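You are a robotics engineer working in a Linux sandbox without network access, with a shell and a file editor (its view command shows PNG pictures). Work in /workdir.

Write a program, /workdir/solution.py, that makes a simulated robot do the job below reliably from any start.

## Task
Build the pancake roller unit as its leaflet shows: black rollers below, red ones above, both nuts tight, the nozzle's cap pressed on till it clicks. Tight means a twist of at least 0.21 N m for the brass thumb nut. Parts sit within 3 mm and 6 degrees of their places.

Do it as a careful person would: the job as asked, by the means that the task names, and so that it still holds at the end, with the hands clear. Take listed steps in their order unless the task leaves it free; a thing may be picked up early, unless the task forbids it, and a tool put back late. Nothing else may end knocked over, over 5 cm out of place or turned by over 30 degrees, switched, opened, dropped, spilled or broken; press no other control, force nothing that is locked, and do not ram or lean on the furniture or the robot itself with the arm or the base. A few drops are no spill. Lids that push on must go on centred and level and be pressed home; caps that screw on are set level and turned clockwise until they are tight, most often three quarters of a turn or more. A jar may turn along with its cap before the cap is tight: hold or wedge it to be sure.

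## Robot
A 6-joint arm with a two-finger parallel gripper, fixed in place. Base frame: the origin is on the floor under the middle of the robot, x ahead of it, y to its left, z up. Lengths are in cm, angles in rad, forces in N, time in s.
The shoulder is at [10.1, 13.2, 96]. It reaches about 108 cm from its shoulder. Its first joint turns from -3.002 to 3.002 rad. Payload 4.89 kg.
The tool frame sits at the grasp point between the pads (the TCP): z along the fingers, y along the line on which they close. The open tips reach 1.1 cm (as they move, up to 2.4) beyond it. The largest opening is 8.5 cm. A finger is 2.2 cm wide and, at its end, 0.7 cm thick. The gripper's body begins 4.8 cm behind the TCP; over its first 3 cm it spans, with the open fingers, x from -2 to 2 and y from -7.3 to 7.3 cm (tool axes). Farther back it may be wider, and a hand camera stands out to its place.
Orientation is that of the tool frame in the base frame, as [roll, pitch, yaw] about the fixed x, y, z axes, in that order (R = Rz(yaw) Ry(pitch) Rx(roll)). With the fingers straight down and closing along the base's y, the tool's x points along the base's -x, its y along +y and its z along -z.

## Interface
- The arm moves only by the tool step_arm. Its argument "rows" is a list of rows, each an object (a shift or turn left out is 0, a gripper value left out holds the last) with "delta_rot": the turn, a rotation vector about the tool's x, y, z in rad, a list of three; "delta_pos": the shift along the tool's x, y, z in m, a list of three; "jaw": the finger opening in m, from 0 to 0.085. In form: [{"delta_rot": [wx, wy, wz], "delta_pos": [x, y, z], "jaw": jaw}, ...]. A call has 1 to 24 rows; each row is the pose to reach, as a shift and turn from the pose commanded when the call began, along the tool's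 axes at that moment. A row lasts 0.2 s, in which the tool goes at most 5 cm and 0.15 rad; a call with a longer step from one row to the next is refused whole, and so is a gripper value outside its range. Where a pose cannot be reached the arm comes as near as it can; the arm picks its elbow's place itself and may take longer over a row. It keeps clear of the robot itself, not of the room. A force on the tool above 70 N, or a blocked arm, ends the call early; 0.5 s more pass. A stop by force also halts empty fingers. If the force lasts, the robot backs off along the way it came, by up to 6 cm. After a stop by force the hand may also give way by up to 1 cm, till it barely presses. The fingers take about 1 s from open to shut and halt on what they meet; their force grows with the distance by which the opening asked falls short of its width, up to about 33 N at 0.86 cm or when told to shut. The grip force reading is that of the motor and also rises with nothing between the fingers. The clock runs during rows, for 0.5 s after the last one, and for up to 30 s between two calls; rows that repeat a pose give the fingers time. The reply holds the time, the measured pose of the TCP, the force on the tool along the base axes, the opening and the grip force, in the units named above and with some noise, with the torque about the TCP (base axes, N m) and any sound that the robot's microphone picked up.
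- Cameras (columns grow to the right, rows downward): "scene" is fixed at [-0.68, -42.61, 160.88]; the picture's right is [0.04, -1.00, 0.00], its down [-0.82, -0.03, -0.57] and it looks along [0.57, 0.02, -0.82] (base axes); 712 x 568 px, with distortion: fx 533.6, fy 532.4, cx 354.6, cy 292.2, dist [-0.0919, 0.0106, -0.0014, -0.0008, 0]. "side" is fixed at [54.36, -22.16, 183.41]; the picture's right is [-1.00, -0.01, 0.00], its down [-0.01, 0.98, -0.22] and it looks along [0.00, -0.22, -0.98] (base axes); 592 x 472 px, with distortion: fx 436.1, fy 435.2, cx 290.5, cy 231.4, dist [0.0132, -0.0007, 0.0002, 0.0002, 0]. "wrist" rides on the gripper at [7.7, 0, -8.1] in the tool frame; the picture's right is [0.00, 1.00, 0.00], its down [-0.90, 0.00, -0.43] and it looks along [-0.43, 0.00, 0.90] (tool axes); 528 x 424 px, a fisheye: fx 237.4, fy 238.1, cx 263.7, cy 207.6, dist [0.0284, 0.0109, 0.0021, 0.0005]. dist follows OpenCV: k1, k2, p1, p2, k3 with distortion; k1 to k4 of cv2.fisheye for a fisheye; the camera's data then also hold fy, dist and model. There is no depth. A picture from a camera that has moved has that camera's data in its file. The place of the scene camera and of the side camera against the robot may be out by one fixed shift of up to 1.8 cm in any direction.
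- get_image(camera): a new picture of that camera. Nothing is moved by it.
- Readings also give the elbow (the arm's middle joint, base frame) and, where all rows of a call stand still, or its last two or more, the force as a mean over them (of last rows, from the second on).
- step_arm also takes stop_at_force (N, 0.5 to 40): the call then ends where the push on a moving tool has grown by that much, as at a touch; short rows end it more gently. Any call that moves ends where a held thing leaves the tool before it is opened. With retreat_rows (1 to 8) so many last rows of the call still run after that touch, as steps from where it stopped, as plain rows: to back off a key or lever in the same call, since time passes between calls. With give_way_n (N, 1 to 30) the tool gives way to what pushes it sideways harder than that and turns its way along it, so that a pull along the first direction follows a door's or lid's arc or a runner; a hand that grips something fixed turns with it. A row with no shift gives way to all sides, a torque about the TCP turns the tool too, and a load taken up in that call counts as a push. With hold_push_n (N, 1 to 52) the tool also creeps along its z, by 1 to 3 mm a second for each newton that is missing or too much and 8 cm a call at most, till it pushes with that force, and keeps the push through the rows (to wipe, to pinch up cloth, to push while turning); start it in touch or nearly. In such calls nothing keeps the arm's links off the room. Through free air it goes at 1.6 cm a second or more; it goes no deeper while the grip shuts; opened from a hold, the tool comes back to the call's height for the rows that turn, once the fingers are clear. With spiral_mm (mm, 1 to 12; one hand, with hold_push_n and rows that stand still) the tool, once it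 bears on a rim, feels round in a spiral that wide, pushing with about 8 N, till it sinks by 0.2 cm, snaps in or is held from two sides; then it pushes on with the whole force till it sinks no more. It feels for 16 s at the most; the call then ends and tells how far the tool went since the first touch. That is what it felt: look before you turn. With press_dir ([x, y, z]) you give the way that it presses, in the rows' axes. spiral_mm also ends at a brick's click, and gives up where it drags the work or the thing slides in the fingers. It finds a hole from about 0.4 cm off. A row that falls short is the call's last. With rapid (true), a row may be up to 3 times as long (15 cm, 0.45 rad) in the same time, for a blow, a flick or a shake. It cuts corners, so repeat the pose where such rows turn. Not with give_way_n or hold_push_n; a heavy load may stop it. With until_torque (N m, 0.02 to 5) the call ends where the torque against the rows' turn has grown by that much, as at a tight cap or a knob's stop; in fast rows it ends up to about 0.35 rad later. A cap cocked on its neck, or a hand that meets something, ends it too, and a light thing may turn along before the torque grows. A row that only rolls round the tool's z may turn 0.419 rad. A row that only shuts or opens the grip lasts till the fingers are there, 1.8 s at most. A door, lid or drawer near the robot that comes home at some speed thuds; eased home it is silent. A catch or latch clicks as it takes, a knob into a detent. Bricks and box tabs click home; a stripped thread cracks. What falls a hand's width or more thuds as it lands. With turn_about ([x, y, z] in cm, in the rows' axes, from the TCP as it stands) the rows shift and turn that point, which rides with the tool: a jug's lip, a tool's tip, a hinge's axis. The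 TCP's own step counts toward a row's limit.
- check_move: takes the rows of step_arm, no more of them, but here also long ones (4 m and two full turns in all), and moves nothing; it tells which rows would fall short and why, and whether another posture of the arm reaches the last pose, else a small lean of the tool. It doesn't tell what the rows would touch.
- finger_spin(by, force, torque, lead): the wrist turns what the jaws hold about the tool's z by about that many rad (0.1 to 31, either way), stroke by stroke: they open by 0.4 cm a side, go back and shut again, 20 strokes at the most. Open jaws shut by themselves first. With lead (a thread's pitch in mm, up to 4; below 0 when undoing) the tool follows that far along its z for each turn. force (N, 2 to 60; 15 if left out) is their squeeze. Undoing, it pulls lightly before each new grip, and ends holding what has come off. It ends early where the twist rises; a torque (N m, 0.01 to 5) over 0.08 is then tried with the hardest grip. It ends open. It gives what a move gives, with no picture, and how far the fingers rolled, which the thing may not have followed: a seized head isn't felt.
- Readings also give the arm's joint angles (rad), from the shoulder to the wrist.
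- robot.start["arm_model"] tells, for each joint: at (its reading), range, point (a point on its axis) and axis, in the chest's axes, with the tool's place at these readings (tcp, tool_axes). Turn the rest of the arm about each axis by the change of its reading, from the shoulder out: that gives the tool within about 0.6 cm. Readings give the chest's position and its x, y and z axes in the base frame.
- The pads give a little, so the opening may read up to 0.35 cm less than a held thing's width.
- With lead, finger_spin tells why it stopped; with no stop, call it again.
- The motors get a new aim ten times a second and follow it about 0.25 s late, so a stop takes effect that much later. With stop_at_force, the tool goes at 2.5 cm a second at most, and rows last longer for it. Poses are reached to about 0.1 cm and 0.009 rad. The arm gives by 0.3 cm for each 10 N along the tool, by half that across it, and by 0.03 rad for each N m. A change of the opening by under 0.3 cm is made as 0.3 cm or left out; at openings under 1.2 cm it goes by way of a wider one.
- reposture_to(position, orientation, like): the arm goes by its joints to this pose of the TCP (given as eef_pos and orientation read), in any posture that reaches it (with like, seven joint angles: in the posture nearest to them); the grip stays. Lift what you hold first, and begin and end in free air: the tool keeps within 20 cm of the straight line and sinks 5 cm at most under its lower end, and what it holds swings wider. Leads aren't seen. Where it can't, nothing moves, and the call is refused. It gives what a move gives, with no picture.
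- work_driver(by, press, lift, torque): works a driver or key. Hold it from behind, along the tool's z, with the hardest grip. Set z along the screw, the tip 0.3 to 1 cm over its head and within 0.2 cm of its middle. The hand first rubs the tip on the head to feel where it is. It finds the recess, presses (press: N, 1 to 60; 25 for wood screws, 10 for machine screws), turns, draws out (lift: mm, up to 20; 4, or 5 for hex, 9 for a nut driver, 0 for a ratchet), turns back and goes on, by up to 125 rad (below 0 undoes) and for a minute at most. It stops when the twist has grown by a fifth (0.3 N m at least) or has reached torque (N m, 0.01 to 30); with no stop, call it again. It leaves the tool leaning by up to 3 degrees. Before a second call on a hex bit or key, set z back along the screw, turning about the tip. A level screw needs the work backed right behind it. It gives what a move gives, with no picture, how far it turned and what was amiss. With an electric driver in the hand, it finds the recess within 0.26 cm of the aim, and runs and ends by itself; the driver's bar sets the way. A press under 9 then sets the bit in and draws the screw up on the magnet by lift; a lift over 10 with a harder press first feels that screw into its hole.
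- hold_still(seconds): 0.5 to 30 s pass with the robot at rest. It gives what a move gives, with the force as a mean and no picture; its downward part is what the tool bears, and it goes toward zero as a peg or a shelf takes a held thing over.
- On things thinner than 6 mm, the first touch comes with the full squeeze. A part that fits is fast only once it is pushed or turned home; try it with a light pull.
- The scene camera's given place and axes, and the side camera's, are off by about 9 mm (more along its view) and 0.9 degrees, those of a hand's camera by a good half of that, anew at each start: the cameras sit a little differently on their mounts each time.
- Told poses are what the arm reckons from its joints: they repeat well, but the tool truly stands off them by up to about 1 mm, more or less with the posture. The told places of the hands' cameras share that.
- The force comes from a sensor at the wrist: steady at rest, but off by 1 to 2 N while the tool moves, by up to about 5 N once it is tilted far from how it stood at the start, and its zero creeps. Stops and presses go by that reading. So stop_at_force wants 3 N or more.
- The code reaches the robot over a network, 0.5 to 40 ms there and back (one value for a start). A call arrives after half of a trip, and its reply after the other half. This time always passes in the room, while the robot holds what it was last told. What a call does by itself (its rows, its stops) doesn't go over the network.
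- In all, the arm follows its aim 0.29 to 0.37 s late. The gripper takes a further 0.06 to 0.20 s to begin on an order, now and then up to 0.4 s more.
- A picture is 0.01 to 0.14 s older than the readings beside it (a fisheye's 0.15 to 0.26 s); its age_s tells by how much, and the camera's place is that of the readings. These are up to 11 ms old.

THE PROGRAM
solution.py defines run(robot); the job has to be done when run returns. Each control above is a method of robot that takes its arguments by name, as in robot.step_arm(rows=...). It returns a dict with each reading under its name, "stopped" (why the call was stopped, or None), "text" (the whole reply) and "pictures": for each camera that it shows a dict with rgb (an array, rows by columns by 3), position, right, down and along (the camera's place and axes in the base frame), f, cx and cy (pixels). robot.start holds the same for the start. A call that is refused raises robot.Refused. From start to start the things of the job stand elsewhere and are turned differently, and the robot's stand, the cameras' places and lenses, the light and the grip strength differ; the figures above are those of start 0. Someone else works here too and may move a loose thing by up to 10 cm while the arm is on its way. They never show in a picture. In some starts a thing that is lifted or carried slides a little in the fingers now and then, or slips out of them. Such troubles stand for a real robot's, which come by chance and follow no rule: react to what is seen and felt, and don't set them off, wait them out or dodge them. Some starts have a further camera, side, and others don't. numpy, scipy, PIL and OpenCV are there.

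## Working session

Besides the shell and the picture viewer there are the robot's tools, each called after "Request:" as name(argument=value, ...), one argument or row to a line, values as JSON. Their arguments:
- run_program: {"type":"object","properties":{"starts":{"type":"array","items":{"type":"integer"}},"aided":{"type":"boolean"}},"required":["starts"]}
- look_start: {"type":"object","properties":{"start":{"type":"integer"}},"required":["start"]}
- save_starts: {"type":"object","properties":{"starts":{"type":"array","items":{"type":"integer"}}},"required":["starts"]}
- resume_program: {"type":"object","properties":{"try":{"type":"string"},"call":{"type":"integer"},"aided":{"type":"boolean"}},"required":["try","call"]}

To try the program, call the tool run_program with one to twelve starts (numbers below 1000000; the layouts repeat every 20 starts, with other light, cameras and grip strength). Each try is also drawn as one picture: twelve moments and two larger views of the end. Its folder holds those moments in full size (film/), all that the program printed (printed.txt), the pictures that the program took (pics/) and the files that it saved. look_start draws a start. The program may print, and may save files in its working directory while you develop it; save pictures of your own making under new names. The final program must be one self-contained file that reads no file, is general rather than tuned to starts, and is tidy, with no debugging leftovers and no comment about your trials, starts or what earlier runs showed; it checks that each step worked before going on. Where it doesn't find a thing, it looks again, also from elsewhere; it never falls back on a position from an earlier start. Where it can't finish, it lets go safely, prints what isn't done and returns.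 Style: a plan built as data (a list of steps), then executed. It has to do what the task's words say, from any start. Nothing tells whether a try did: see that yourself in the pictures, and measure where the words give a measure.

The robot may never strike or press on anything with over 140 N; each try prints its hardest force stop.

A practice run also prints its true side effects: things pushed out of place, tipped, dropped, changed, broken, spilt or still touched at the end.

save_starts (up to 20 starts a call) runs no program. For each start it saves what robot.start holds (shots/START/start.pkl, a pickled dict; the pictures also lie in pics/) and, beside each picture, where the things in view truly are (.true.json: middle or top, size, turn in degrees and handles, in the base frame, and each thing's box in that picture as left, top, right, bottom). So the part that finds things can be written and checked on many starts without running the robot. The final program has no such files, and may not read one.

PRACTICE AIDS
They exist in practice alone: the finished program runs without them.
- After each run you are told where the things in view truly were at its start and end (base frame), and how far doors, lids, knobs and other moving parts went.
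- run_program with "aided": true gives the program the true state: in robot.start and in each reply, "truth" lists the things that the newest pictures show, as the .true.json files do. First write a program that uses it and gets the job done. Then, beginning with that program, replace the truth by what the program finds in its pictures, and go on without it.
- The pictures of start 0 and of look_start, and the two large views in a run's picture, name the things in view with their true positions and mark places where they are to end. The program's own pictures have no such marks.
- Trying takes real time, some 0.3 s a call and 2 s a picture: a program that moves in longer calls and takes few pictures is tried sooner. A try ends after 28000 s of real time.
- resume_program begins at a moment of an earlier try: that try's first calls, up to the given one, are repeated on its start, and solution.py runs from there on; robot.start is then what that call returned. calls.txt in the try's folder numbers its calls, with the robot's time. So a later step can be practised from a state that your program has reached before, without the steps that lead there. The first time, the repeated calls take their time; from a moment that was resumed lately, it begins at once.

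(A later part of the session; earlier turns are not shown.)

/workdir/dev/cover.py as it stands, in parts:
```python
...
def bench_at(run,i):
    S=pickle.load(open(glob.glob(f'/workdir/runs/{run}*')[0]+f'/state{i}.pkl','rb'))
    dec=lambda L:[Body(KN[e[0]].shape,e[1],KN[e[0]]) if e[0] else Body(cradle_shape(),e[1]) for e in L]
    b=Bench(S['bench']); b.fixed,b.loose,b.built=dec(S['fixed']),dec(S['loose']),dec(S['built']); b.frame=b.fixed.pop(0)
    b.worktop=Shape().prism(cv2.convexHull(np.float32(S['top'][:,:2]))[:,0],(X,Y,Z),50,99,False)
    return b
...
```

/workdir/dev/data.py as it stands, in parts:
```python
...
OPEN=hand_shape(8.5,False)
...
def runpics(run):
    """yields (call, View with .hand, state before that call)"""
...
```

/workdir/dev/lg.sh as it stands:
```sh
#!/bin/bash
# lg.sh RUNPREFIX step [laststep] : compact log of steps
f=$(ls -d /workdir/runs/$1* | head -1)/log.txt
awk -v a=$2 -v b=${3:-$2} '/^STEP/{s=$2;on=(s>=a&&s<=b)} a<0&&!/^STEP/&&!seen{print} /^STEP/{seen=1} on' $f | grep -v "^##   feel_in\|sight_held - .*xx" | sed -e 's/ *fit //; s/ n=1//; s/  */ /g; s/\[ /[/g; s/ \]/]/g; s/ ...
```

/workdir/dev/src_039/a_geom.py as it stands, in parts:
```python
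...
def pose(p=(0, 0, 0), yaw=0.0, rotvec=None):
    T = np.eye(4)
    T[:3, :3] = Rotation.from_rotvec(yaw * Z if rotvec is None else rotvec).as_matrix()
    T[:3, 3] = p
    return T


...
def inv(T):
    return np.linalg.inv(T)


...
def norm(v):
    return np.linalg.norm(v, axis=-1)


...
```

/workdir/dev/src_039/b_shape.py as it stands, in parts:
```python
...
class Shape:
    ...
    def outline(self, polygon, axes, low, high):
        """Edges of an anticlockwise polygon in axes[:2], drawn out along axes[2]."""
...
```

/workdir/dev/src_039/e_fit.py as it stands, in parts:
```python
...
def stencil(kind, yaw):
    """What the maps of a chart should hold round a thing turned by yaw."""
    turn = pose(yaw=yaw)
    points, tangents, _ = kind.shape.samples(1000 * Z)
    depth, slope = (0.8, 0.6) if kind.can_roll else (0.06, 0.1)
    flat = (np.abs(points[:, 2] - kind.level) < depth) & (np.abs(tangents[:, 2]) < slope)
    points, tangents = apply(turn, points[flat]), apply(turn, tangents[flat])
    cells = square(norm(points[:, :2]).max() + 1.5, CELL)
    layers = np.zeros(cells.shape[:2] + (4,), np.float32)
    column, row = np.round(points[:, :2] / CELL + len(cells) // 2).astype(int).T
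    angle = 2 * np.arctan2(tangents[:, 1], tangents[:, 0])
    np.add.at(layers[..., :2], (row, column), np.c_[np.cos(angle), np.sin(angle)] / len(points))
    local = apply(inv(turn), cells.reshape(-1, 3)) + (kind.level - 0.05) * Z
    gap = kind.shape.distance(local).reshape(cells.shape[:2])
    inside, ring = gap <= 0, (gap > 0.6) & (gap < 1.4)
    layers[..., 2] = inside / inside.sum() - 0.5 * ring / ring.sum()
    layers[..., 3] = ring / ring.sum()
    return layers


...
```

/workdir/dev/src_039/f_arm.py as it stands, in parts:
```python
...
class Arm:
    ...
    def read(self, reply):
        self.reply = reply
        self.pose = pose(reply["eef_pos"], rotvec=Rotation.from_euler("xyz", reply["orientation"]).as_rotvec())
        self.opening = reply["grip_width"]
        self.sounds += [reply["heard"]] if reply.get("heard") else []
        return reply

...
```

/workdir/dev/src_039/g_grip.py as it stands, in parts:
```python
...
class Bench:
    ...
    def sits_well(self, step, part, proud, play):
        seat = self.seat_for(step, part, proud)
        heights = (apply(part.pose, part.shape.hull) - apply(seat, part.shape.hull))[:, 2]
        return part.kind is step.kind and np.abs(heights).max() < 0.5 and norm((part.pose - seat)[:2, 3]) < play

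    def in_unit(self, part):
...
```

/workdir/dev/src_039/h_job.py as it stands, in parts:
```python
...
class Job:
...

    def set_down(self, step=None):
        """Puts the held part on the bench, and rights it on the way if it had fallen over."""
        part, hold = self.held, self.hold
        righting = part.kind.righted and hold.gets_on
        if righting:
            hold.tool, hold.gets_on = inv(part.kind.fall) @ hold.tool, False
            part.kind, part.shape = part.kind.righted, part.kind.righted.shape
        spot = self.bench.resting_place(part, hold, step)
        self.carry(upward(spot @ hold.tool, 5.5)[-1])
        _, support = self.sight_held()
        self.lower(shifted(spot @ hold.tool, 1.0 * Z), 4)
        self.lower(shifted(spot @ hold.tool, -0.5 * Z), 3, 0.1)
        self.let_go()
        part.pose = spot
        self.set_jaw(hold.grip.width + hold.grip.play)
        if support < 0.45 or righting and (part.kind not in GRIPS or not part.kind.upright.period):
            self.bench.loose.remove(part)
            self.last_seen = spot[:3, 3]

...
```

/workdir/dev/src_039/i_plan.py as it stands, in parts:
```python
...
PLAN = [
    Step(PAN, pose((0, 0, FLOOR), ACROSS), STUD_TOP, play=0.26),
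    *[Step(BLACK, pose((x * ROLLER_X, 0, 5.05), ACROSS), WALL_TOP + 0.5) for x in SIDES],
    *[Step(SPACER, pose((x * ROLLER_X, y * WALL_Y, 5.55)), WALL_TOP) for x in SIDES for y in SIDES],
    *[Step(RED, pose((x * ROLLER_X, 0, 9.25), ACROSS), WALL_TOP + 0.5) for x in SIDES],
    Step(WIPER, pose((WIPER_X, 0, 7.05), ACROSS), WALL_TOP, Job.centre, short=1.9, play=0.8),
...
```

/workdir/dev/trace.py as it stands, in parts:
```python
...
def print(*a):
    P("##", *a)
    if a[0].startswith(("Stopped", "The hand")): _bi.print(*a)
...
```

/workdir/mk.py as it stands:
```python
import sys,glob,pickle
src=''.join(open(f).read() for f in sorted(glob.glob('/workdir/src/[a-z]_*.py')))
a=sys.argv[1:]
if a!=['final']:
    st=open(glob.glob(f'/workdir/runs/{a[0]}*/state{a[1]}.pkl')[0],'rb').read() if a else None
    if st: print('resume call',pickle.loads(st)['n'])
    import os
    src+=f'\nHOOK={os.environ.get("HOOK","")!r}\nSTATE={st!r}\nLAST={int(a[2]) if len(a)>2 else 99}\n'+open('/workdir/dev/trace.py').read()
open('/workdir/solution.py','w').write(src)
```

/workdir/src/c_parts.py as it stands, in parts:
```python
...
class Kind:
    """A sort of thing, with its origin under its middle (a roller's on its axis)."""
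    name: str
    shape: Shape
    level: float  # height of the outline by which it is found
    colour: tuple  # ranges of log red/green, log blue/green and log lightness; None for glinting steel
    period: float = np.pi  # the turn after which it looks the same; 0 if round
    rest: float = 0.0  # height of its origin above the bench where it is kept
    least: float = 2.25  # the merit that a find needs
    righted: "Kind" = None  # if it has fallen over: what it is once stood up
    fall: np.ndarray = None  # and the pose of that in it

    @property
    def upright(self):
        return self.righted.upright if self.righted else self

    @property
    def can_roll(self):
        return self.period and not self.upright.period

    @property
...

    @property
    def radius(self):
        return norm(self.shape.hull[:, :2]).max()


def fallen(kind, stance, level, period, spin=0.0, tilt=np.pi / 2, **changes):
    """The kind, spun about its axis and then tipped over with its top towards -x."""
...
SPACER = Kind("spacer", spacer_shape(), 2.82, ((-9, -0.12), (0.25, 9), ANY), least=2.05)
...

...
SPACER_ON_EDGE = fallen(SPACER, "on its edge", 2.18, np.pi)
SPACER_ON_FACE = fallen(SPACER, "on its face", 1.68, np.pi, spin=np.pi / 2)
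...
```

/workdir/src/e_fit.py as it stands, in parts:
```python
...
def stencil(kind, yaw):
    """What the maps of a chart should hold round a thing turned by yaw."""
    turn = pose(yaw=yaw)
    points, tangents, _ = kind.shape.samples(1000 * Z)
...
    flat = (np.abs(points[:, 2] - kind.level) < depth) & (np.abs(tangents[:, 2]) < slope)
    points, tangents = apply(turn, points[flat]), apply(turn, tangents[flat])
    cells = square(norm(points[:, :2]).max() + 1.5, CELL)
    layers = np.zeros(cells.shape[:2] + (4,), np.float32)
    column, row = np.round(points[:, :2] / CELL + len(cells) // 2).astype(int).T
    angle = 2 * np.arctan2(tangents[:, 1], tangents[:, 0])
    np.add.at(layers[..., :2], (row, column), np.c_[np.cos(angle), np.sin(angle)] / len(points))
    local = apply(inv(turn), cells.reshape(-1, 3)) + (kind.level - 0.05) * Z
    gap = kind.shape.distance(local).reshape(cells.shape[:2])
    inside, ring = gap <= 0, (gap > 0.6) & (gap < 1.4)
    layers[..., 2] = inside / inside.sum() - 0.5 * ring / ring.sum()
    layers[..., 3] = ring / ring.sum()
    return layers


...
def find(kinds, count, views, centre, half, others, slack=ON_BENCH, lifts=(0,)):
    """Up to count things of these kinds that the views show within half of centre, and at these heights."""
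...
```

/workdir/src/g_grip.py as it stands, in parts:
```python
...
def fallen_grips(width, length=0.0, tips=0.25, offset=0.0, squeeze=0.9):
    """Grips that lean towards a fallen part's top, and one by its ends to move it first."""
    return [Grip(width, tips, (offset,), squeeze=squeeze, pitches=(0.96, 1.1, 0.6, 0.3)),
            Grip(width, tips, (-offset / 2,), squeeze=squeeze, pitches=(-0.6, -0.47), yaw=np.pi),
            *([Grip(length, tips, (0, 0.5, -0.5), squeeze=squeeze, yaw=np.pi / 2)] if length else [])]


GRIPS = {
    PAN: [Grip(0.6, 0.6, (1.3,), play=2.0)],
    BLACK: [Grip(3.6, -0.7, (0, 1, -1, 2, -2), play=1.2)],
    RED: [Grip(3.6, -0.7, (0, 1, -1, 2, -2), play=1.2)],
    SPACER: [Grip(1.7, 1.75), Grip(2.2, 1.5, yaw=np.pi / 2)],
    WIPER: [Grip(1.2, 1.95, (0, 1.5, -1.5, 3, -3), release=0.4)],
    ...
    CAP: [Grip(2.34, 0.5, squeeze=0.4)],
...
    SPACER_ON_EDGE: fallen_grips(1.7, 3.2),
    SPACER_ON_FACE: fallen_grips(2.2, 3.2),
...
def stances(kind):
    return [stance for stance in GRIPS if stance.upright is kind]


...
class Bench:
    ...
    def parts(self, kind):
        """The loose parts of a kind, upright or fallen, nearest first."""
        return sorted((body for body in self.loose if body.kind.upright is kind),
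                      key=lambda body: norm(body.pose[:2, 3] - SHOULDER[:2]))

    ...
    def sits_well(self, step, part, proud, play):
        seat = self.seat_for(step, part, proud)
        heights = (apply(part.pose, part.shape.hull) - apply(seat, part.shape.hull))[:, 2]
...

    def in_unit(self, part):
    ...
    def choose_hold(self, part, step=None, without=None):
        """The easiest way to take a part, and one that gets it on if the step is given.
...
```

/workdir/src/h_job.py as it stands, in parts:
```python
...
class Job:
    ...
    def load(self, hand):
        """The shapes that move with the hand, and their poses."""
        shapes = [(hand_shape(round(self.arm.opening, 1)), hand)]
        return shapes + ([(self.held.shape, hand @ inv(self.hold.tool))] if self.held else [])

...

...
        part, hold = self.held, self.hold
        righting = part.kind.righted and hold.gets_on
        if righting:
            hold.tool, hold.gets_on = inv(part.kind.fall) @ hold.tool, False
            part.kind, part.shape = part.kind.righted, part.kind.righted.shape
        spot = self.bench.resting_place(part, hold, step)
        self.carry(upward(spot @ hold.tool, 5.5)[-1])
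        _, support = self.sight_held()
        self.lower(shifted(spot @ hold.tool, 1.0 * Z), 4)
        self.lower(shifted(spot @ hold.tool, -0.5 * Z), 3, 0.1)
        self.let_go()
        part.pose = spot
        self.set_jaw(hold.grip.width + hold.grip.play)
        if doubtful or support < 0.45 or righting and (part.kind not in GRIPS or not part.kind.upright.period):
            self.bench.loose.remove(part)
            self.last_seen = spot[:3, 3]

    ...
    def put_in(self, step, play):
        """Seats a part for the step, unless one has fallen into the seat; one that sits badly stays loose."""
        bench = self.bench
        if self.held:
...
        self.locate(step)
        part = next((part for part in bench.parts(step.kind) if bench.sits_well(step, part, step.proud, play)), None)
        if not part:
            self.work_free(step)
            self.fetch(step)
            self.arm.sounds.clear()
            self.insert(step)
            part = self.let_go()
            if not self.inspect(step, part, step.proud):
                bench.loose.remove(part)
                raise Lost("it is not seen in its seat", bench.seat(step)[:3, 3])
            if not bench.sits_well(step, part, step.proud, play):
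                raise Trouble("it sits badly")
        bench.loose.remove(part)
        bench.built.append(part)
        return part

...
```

View /tmp/a.png

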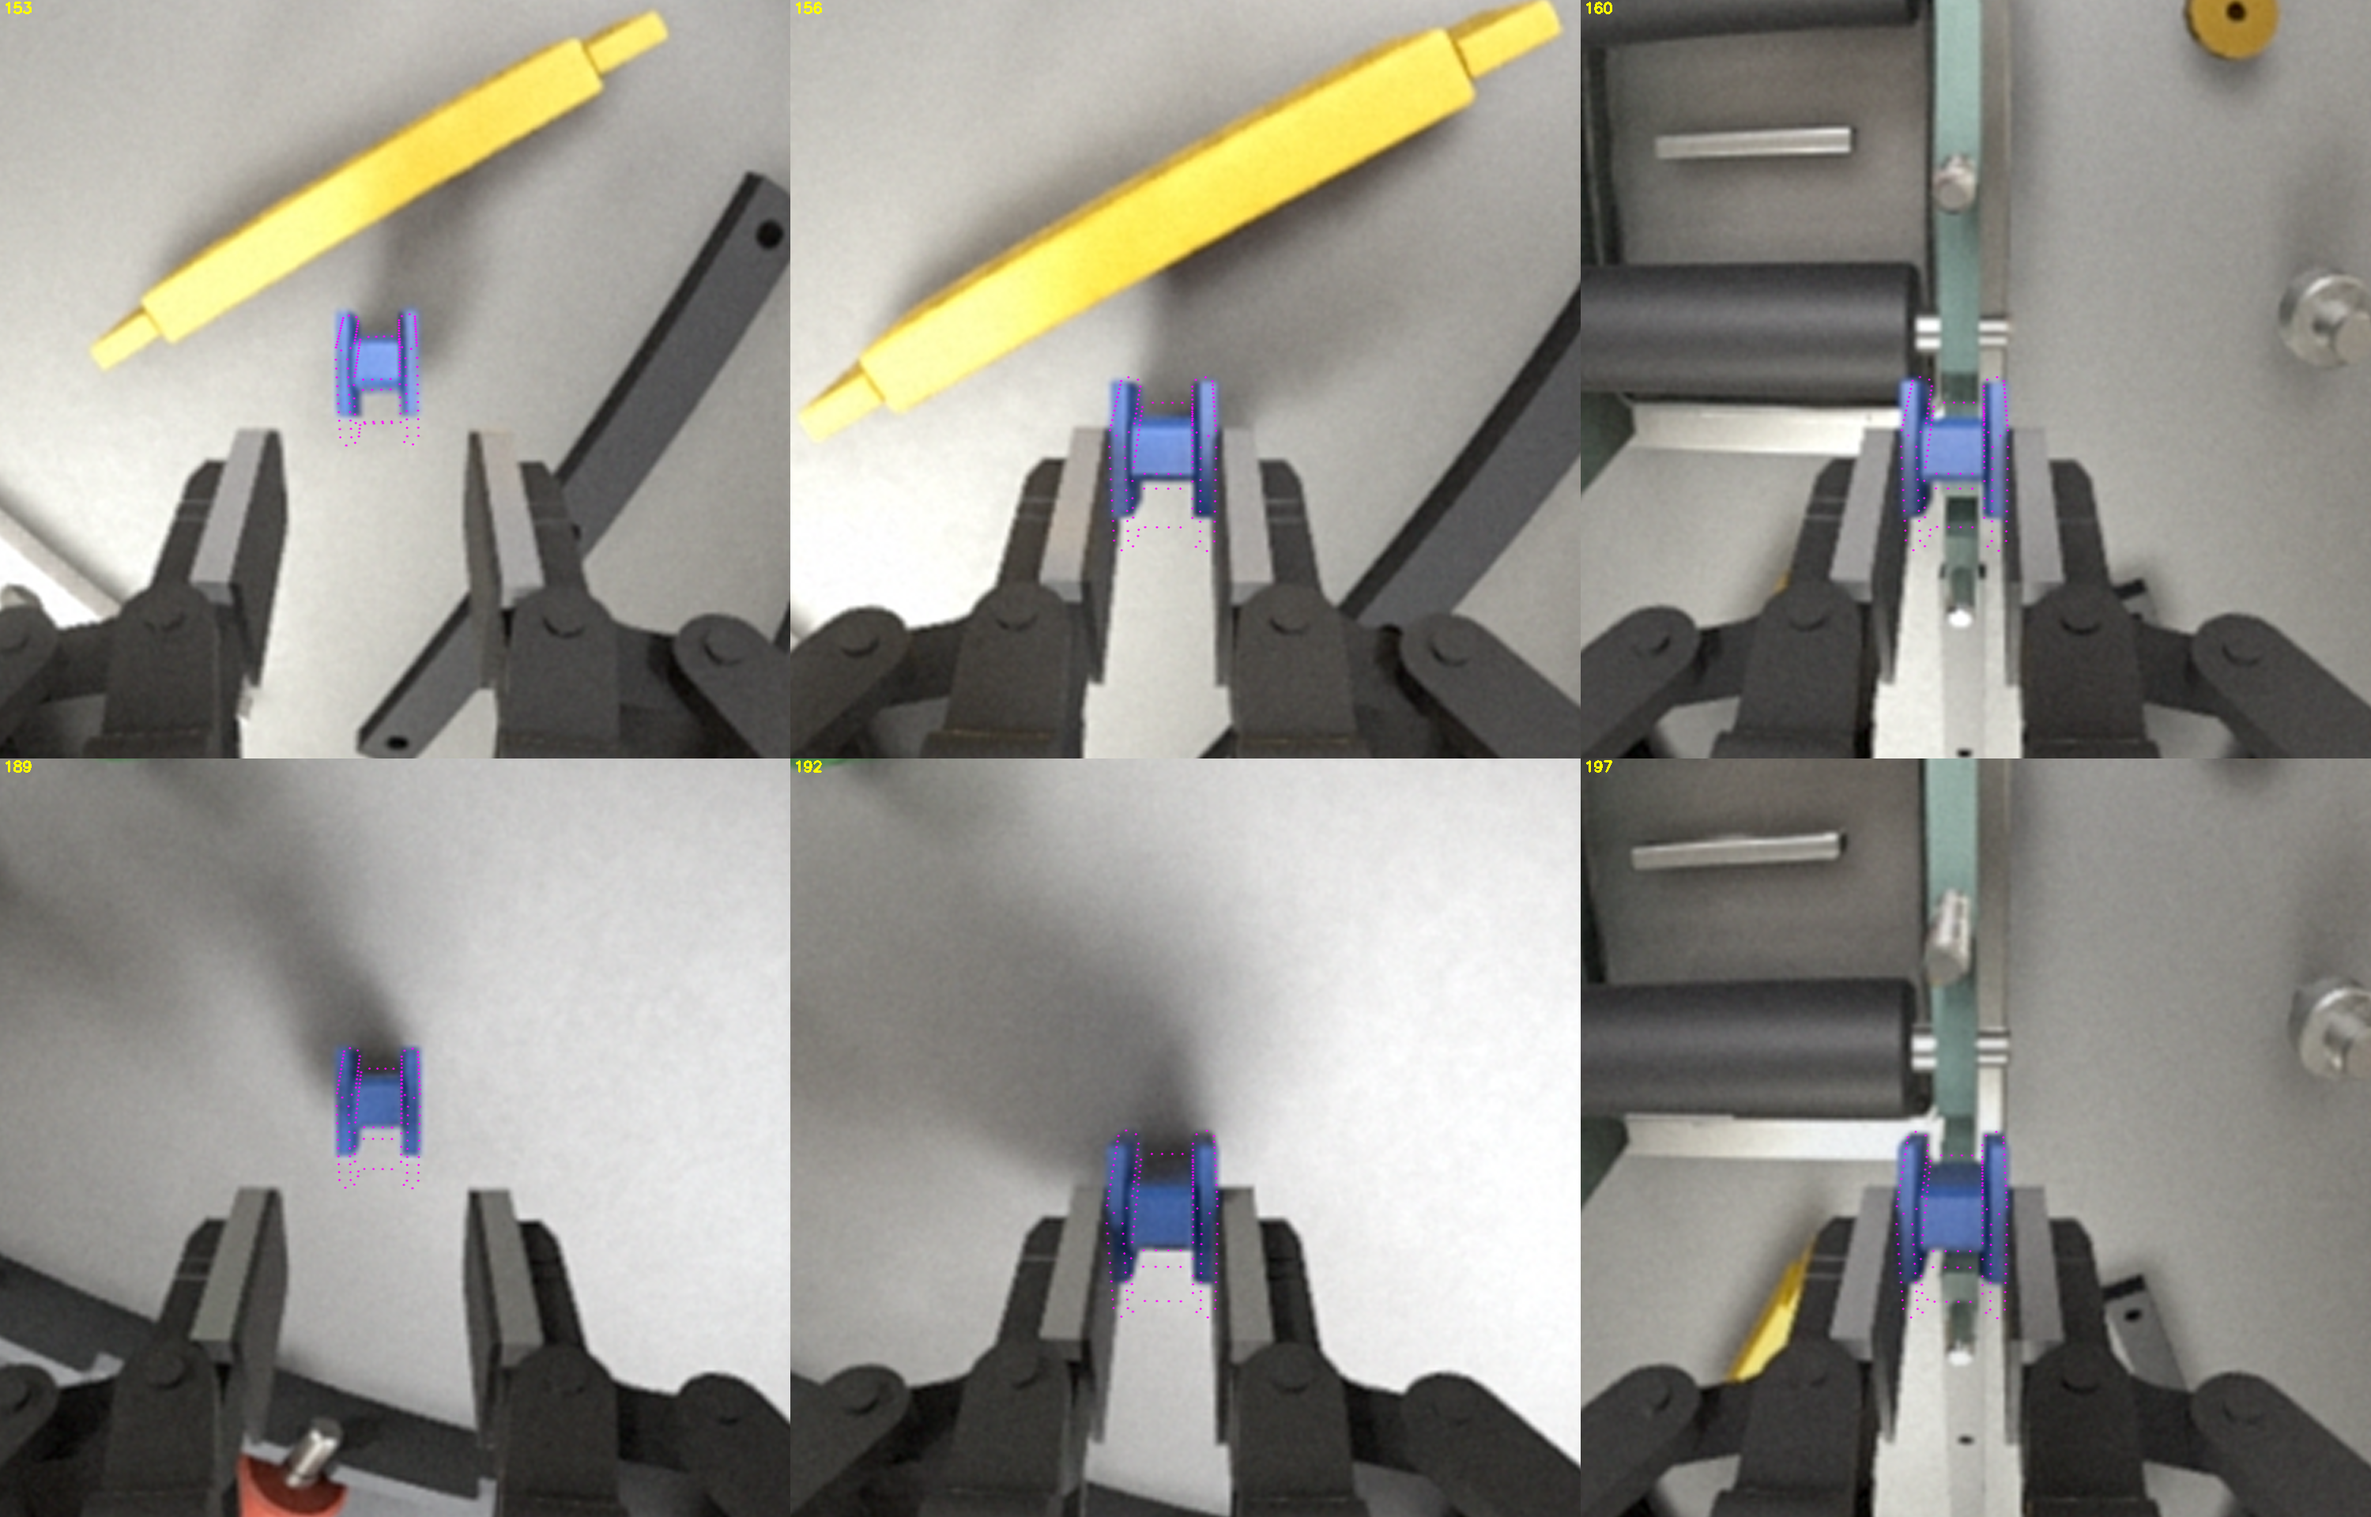

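```bash
cd /workdir; cp -r src dev/src_039; python3 - <<'E'
def sub(p,old,new):
    s=open(p).read(); assert s.count(old)==1,(p,old); open(p,'w').write(s.replace(old,new))
sub('src/c_parts.py','''SPACER_ON_EDGE = fallen(''','''SPACER_LEANING = fallen(SPACER, "leaning", 2.4, 2 * np.pi, tilt=0.48)
SPACER_ON_EDGE = fallen(''')
sub('src/c_parts.py','''    @property
    def radius(self):''','''    @property
    def leans(self):
        return self.righted is not None and self.fall[2, 2] > 0.8

    @property
    def radius(self):''')
sub('src/e_fit.py',"(0.8, 0.6) if kind.can_roll else","(0.8, 0.6) if kind.can_roll or kind.leans else")
sub('src/g_grip.py',"    SPACER_ON_EDGE: fallen","    SPACER_LEANING: fallen_grips(1.7, tips=1.0),\n    SPACER_ON_EDGE: fallen")
sub('src/g_grip.py',"        return part.kind is step.kind and np.abs(heights).max() < 0.5 and norm((part.pose - seat)[:2, 3]) < play\n",
"        return (part.kind is step.kind and -0.8 < heights.min() and heights.max() < 0.5\n                and norm((part.pose - seat)[:2, 3]) < play)\n")
sub('src/h_job.py','''    def set_down(self, step=None):
        """Puts the held part on the bench, and rights it on the way if it had fallen over."""
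''','''    def set_down(self, step=None, doubtful=False):
        """Puts the held part on the bench, righted if it had fallen over; in doubt, it is to be looked for anew."""
''')
sub('src/h_job.py',"        if support < 0.45 or righting","        if doubtful or support < 0.45 or righting")
sub('src/h_job.py',"""        if self.held:
            self.set_down(step)
        self.locate""","""        if self.held:
            self.set_down(step, doubtful=True)
        self.locate""")
E
cd dev; cat data.py; cat > lean.py <<'E'
from cover import *
np.set_printoptions(suppress=True,precision=2,linewidth=200)
print([(k.name,k.leans) for k in GRIPS if k.leans])
for run,i,calls,pt in (('039_start82',6,range(143,152),(50,-58)),('039_start96',5,range(127,136),(38.5,-39.6)),('039_start82',6,range(231,240),(75,-22))):
    b=bench_at(run,i); S=pickle.load(open(f'/workdir/runs/{run}/state{i}.pkl','rb'))
    V=[v for c,v,s in runpics(run) if c in calls]
    for v in V: v.mount=S['mount']
    oth=[x for x in b.bodies if x.kind is not SPACER]
    for k in stances(SPACER):
        k0=k.least; k.least=0
        r=find([k],1,V,np.r_[pt,b.height],4,oth); k.least=k0
        print(run,k.name,[(round(x.merit,2),x.pose[:2,3]) for x in r])
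        if k is SPACER_LEANING and r:
            b.loose=[x for x in b.loose if x.kind is not SPACER]+r; h=b.choose_hold(r[0],PLAN[i]); b.loose.pop()
            print('   hold',h and (inv(k.fall)@h.tool)[:3])
E
python3 lean.py
```

```text
from lib import *
def loadpic(f):
    d=json.load(open(f[:-4]+'.json')); d['rgb']=cv2.imread(f)[...,::-1].copy(); return d
def rundir(s): return glob.glob(f'/workdir/runs/00[567]_start{s}')[0]
def pics(s): return [loadpic(f) for f in sorted(glob.glob(rundir(s)+'/pics/*_wrist.png'))[1:]]
def start(s): return pickle.load(open(f'/workdir/shots/{s}/start.pkl','rb'))
def truth(s):
    th={}
    for f in glob.glob(f'/workdir/shots/{s}/pics/*.true.json'):
        for t in json.load(open(f))['things']: th[(t['name'],tuple(t['centre']))]=t
    return list(th.values())

NOM=pose((7.745,-.05,-8.115)); NOM[:3,:3]=np.array([[0,-.9028,-.4301],[1,0,0],[0,-.4301,.9028]])
OPEN=hand_shape(8.5,False)
def views(s,M):
    V=[View(p,M) for p in pics(s)]
    for v in V: v.hand=v.told@inv(NOM); v.blockers=[(OPEN,v.hand,.15)]
    return V
def tpose(t):
    n=t['name']; y=np.radians(t['yaw'])
    if n.endswith('roller'): return pose(t['centre'],y+np.pi/2)
    return pose([*t['centre'][:2],74],y+(np.pi/2 if n in('crumb pan','yellow wiper','white bridge') else 0))
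KN={k.name:k for k in (FRAME,LEAFLET,STAND,*GRIPS)[::-1]}
def runpics(run):
    """yields (call, View with .hand, state before that call)"""
    d=glob.glob(f'/workdir/runs/{run}*')[0]
    calls=[int(l.split()[0]) for l in open(d+'/calls.txt') if 'get_image' in l]
    fs=sorted(glob.glob(d+'/pics/*_wrist.png'))[1:]
    S=sorted((pickle.load(open(f,'rb')) for f in glob.glob(d+'/state*.pkl')),key=lambda s:s['n'])
    for c,f in zip(calls[::-1],fs[::-1]):
        s=([x for x in S if x['n']<c] or S[:1])[-1]
        v=View(loadpic(f),s['mount'].copy()); v.hand=v.told@inv(NOM); v.file=f
        yield c,v,s
def fits(run):
    f=open(glob.glob(f'/workdir/runs/{run}*')[0]+'/fits.pkl','rb'); out=[]
    while True:
        try: out.append(pickle.load(f))
        except EOFError: return out
[('spacer leaning', np.True_)]
039_start82 spacer [(np.float64(2.45), array([ 50.71, -57.78]))]
039_start82 spacer leaning [(np.float64(2.93), array([ 50.65, -58.05]))]
   hold [[ 0.98  0.   -0.18  0.3 ]
 [ 0.   -1.   -0.    0.  ]
 [-0.18  0.   -0.98  3.72]]
039_start82 spacer on its edge [(np.float64(2.05), array([ 50.75, -58.06]))]
039_start82 spacer on its face []
039_start96 spacer []
039_start96 spacer leaning []
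039_start96 spacer on its edge [(np.float64(1.93), array([ 38.28, -39.48]))]
039_start96 spacer on its face [(np.float64(3.4), array([ 38.46, -39.57]))]
039_start82 spacer []
039_start82 spacer leaning []
039_start82 spacer on its edge [(np.float64(2.04), array([ 74.72, -22.53]))]
039_start82 spacer on its face [(np.float64(3.5), array([ 74.7 , -22.48]))]
```

```bash
cd /workdir; grep -n can_roll src/*.py dev/trace.py; python3 - <<'E'
def sub(p,old,new):
    s=open(p).read(); assert s.count(old)==1,(p,old); open(p,'w').write(s.replace(old,new))
sub('src/c_parts.py','''    def can_roll(self):
        return self.period and not self.upright.period

    @property
    def leans(self):
        return self.righted is not None and self.fall[2, 2] > 0.8
''','''    def lopsided(self):
        """Whether it has fallen so that it has no level outline."""
        return self.righted is not None and self.period > np.pi
''')
sub('src/e_fit.py',"kind.can_roll or kind.leans","kind.lopsided")
sub('src/e_fit.py',"kind.can_roll","kind.lopsided")
E
cd dev; cat > lean.py <<'E'
from cover import *
np.set_printoptions(suppress=True,precision=2,linewidth=200)
def test(run,i,calls,pts):
    b=bench_at(run,i); S=pickle.load(open(f'/workdir/runs/{run}/state{i}.pkl','rb'))
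    V=[v for c,v,s in runpics(run) if c in calls]
    for v in V: v.mount=S['mount']; v.blockers=[(OPEN,v.hand,.15)]
    oth=[x for x in b.bodies if x.kind is not SPACER]
    for pt in pts or [x.pose[:2,3] for x in b.parts(SPACER)[:2]]:
        out=[]
        for k in (SPACER,SPACER_LEANING):
            k0=k.least; k.least=0
            r=find([k],1,V,np.r_[pt,b.height],3,oth); k.least=k0; out.append(round(float(r[0].merit),2) if r else 0)
        print(run,pt,out,flush=True)
test('039_start82',6,range(143,152),[(50,-58)])
for s in (72,78,86,91,95): test(f'039_start{s}',0,range(0,32),None)
E
python3 lean.py; cd ..; python3 mk.py 039_start82 6 7
```

```text
src/c_parts.py:153:    def can_roll(self):
src/e_fit.py:104:    depth, slope = (0.8, 0.6) if kind.can_roll or kind.leans else (0.06, 0.1)
src/e_fit.py:154:            turns = np.arange(12) * np.pi / 6 if kind.can_roll else (0,)
039_start82 (50, -58) [2.45, 2.96]
039_start72 [ 60.23 -22.6 ] [2.83, 2.48]
039_start72 [ 37.79 -53.62] [3.0, 2.53]
039_start78 [ 31.64 -31.76] [2.68, 2.15]
039_start78 [ 28.99 -35.5 ] [2.86, 2.29]
039_start86 [ 45.37 -42.64] [3.15, 2.56]
039_start86 [ 37.13 -50.6 ] [3.12, 2.56]
039_start91 [ 38.41 -42.9 ] [3.04, 2.43]
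039_start91 [ 24.62 -59.45] [2.9, 2.36]
039_start95 [ 58.37 -31.96] [2.71, 2.26]
039_start95 [ 24.07 -59.1 ] [2.66, 2.22]
resume call 139
```

Request:
resume_program(
  try="039_start82",
  call=139,
)

```text
start 82: the program ran to its end; ended at 473 s after 42 calls; force stops 0; side effects: none; picture: runs/040_start82/film.png
truly, at the start (base frame, cm): roller frame middle [68.2, -41.4, 80.6], turned -135.0 degrees; crumb pan middle [77.3, -14.0, 74.9], turned -138.0 degrees; black roller middle [95.5, -18.8, 76.5], turned -116.0 degrees; black roller middle [90.0, -29.9, 76.5], turned -116.0 degrees; red roller middle [87.3, -35.5, 76.5], turned -116.0 degrees; red roller middle [92.8, -24.3, 76.5], turned -116.0 degrees; blue spacer middle [51.2, -43.3, 75.6], turned 6.0 degrees; blue spacer middle [44.4, -46.0, 75.6], turned 151.0 degrees; blue spacer middle [38.3, -48.2, 75.6], turned -116.0 degrees; blue spacer middle [45.8, -61.4, 75.6], turned 72.0 degrees; yellow wiper middle [51.5, -54.1, 75.3], turned -75.0 degrees; keeper bar middle [54.0, -64.1, 74.5], turned -135.0 degrees; keeper bar middle [60.9, -71.6, 74.5], turned 68.0 degrees; white bridge middle [38.0, -62.8, 74.5], turned 30.0 degrees; batter nozzle middle [77.0, -57.4, 76.4], turned -112.0 degrees; brass thumb nut middle [81.1, -48.6, 74.8], turned 76.0 degrees
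truly, at the end (base frame, cm): roller frame middle [68.2, -41.4, 80.6], turned -135.0 degrees; crumb pan middle [68.3, -41.3, 75.9], turned -135.0 degrees; black roller middle [64.8, -44.7, 79.0], turned -135.0 degrees; black roller middle [71.6, -38.0, 79.0], turned -135.0 degrees; red roller middle [87.3, -35.5, 76.5], turned -116.0 degrees; red roller middle [92.8, -24.3, 76.5], turned -116.0 degrees; blue spacer middle [60.5, -40.4, 81.1], turned -135.0 degrees; blue spacer middle [76.0, -42.4, 81.1], turned -135.0 degrees; blue spacer middle [67.3, -33.6, 81.1], turned 45.0 degrees; blue spacer middle [69.3, -49.1, 81.1], turned -135.0 degrees; yellow wiper middle [51.5, -54.1, 75.3], turned -75.0 degrees; keeper bar middle [54.0, -64.1, 74.5], turned -135.0 degrees; keeper bar middle [60.9, -71.6, 74.5], turned 68.0 degrees; white bridge middle [38.0, -62.8, 74.5], turned 30.0 degrees; batter nozzle middle [77.0, -57.4, 76.4], turned -112.0 degrees; brass thumb nut middle [81.1, -48.6, 74.8], turned 76.0 degrees
```

```bash
cd /workdir; sh dev/lg.sh 040_start82 6 | cut -c1-150 | head -50; python3 mk.py final; awk 'length>120{print FILENAME": "FNR": "length}' solution.py; python3 -c "
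import importlib.util as u; s=u.spec_from_file_location('s','solution.py'); m=u.module_from_spec(s); import sys; sys.modules['s']=m; s.loader.exec_module(m); print(len(m.PLAN))"; grep -n -i -E "open\(|pickle|hook|trial |start [0-9]" solution.py; rm -rf __pycache__
```

```text
STEP 6 spacer #139 t=356 cpu=1
 plan_hold t=356 #139 spacer [45.78 -61.36] pitch=-0.00 off=0.0 open=3.1 on=True
take spacer #142 sup=0.00 d=[0.08 -0.03 0] r=[0 0 -0.4]
## spacer: it was not where it had been seen
search_near wiper #145 n=4 sup=0.94 d=[0 0.01 0] r=[0 0 0.1]
search_near bridge #145 n=4 sup=0.98 d=[0 0 0] r=[0 0 0.1]
search_near keeper bar #145 n=4 sup=0.92 d=[0.03 0.01 0] r=[0 0 0]
 find spacer [(1, 2.91, [50.6, -58.0, 74.0])]
 plan_hold t=376 #151 spacer leaning [50.65 -58.03] pitch=0.30 off=-0.7 open=3.1 on=True
take spacer leaning #154 sup=0.88 d=[-0.03 0.03 0] r=[0 0 0.6]
 lower t=418 #155 left=0.03 F=[-0.2, 0.9, -0.9] 
 set_jaw t=420 #156 open=1.68 g=34.0
held spacer leaning #157 sup=0.83 d=[-0.06 0.02 0.02] r=[0 2.1 0]
 carry [50.87 -57.32] low [49.98 -47.38] cpu=0.8
held spacer #159 sup=0.76 d=[-0.01 -0.04 0] r=[0 0 -0.1]
 lower t=430 #160 left=-0.04 F=[0.1, 0.5, -0.3] 
 lower t=433 #161 left=0.53 F=[0.3, 0.4, 0.1] stop=True
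 set_jaw t=435 #162 open=2.48 g=0.0
 set_jaw t=437 #163 open=3.08 g=0.0
## set_down t=437 #163 [50.19 -47.41 74.01]
 plan_hold t=437 #163 spacer [50.21 -47.41] pitch=0.00 off=0.0 open=3.1 on=True
take spacer #166 sup=0.89 d=[0.01 -0.02 0] r=[0 0 0.1]
 lower t=445 #167 left=-0.00 F=[0.3, 0.2, 0.0] 
 set_jaw t=448 #168 open=1.68 g=35.7
held spacer #169 sup=0.65 d=[0.01 -0.02 0] r=[0 0 0]
 carry [50.2 -47.39] [(array([50.2 , -47.39]), np.float64(3.5))] [69.15 -49.19] cpu=1.6
 lower t=461 #173 left=-0.00 F=[0.3, 0.3, 0.0] 
held spacer #174 sup=0.86 d=[-0.03 0.03 0] r=[0 0 0]
frame #174 sup=0.71 d=[0.04 -0.01 0] r=[0 0 0]
 lower t=467 #176 left=0.02 F=[0.0, 0.2, -0.1] 
 set_jaw t=469 #177 open=2.48 g=0.1
frame #179 sup=0.68 d=[-0.02 0.05 0] r=[0 0 0.1]
inspect spacer #179 sup=0.81 d=[0.08 0.05 0] r=[0 0 0]
17
613:        trial = Body(body.shape, start @ pose(slide * np.eye(3)[size.argmax()]))
```

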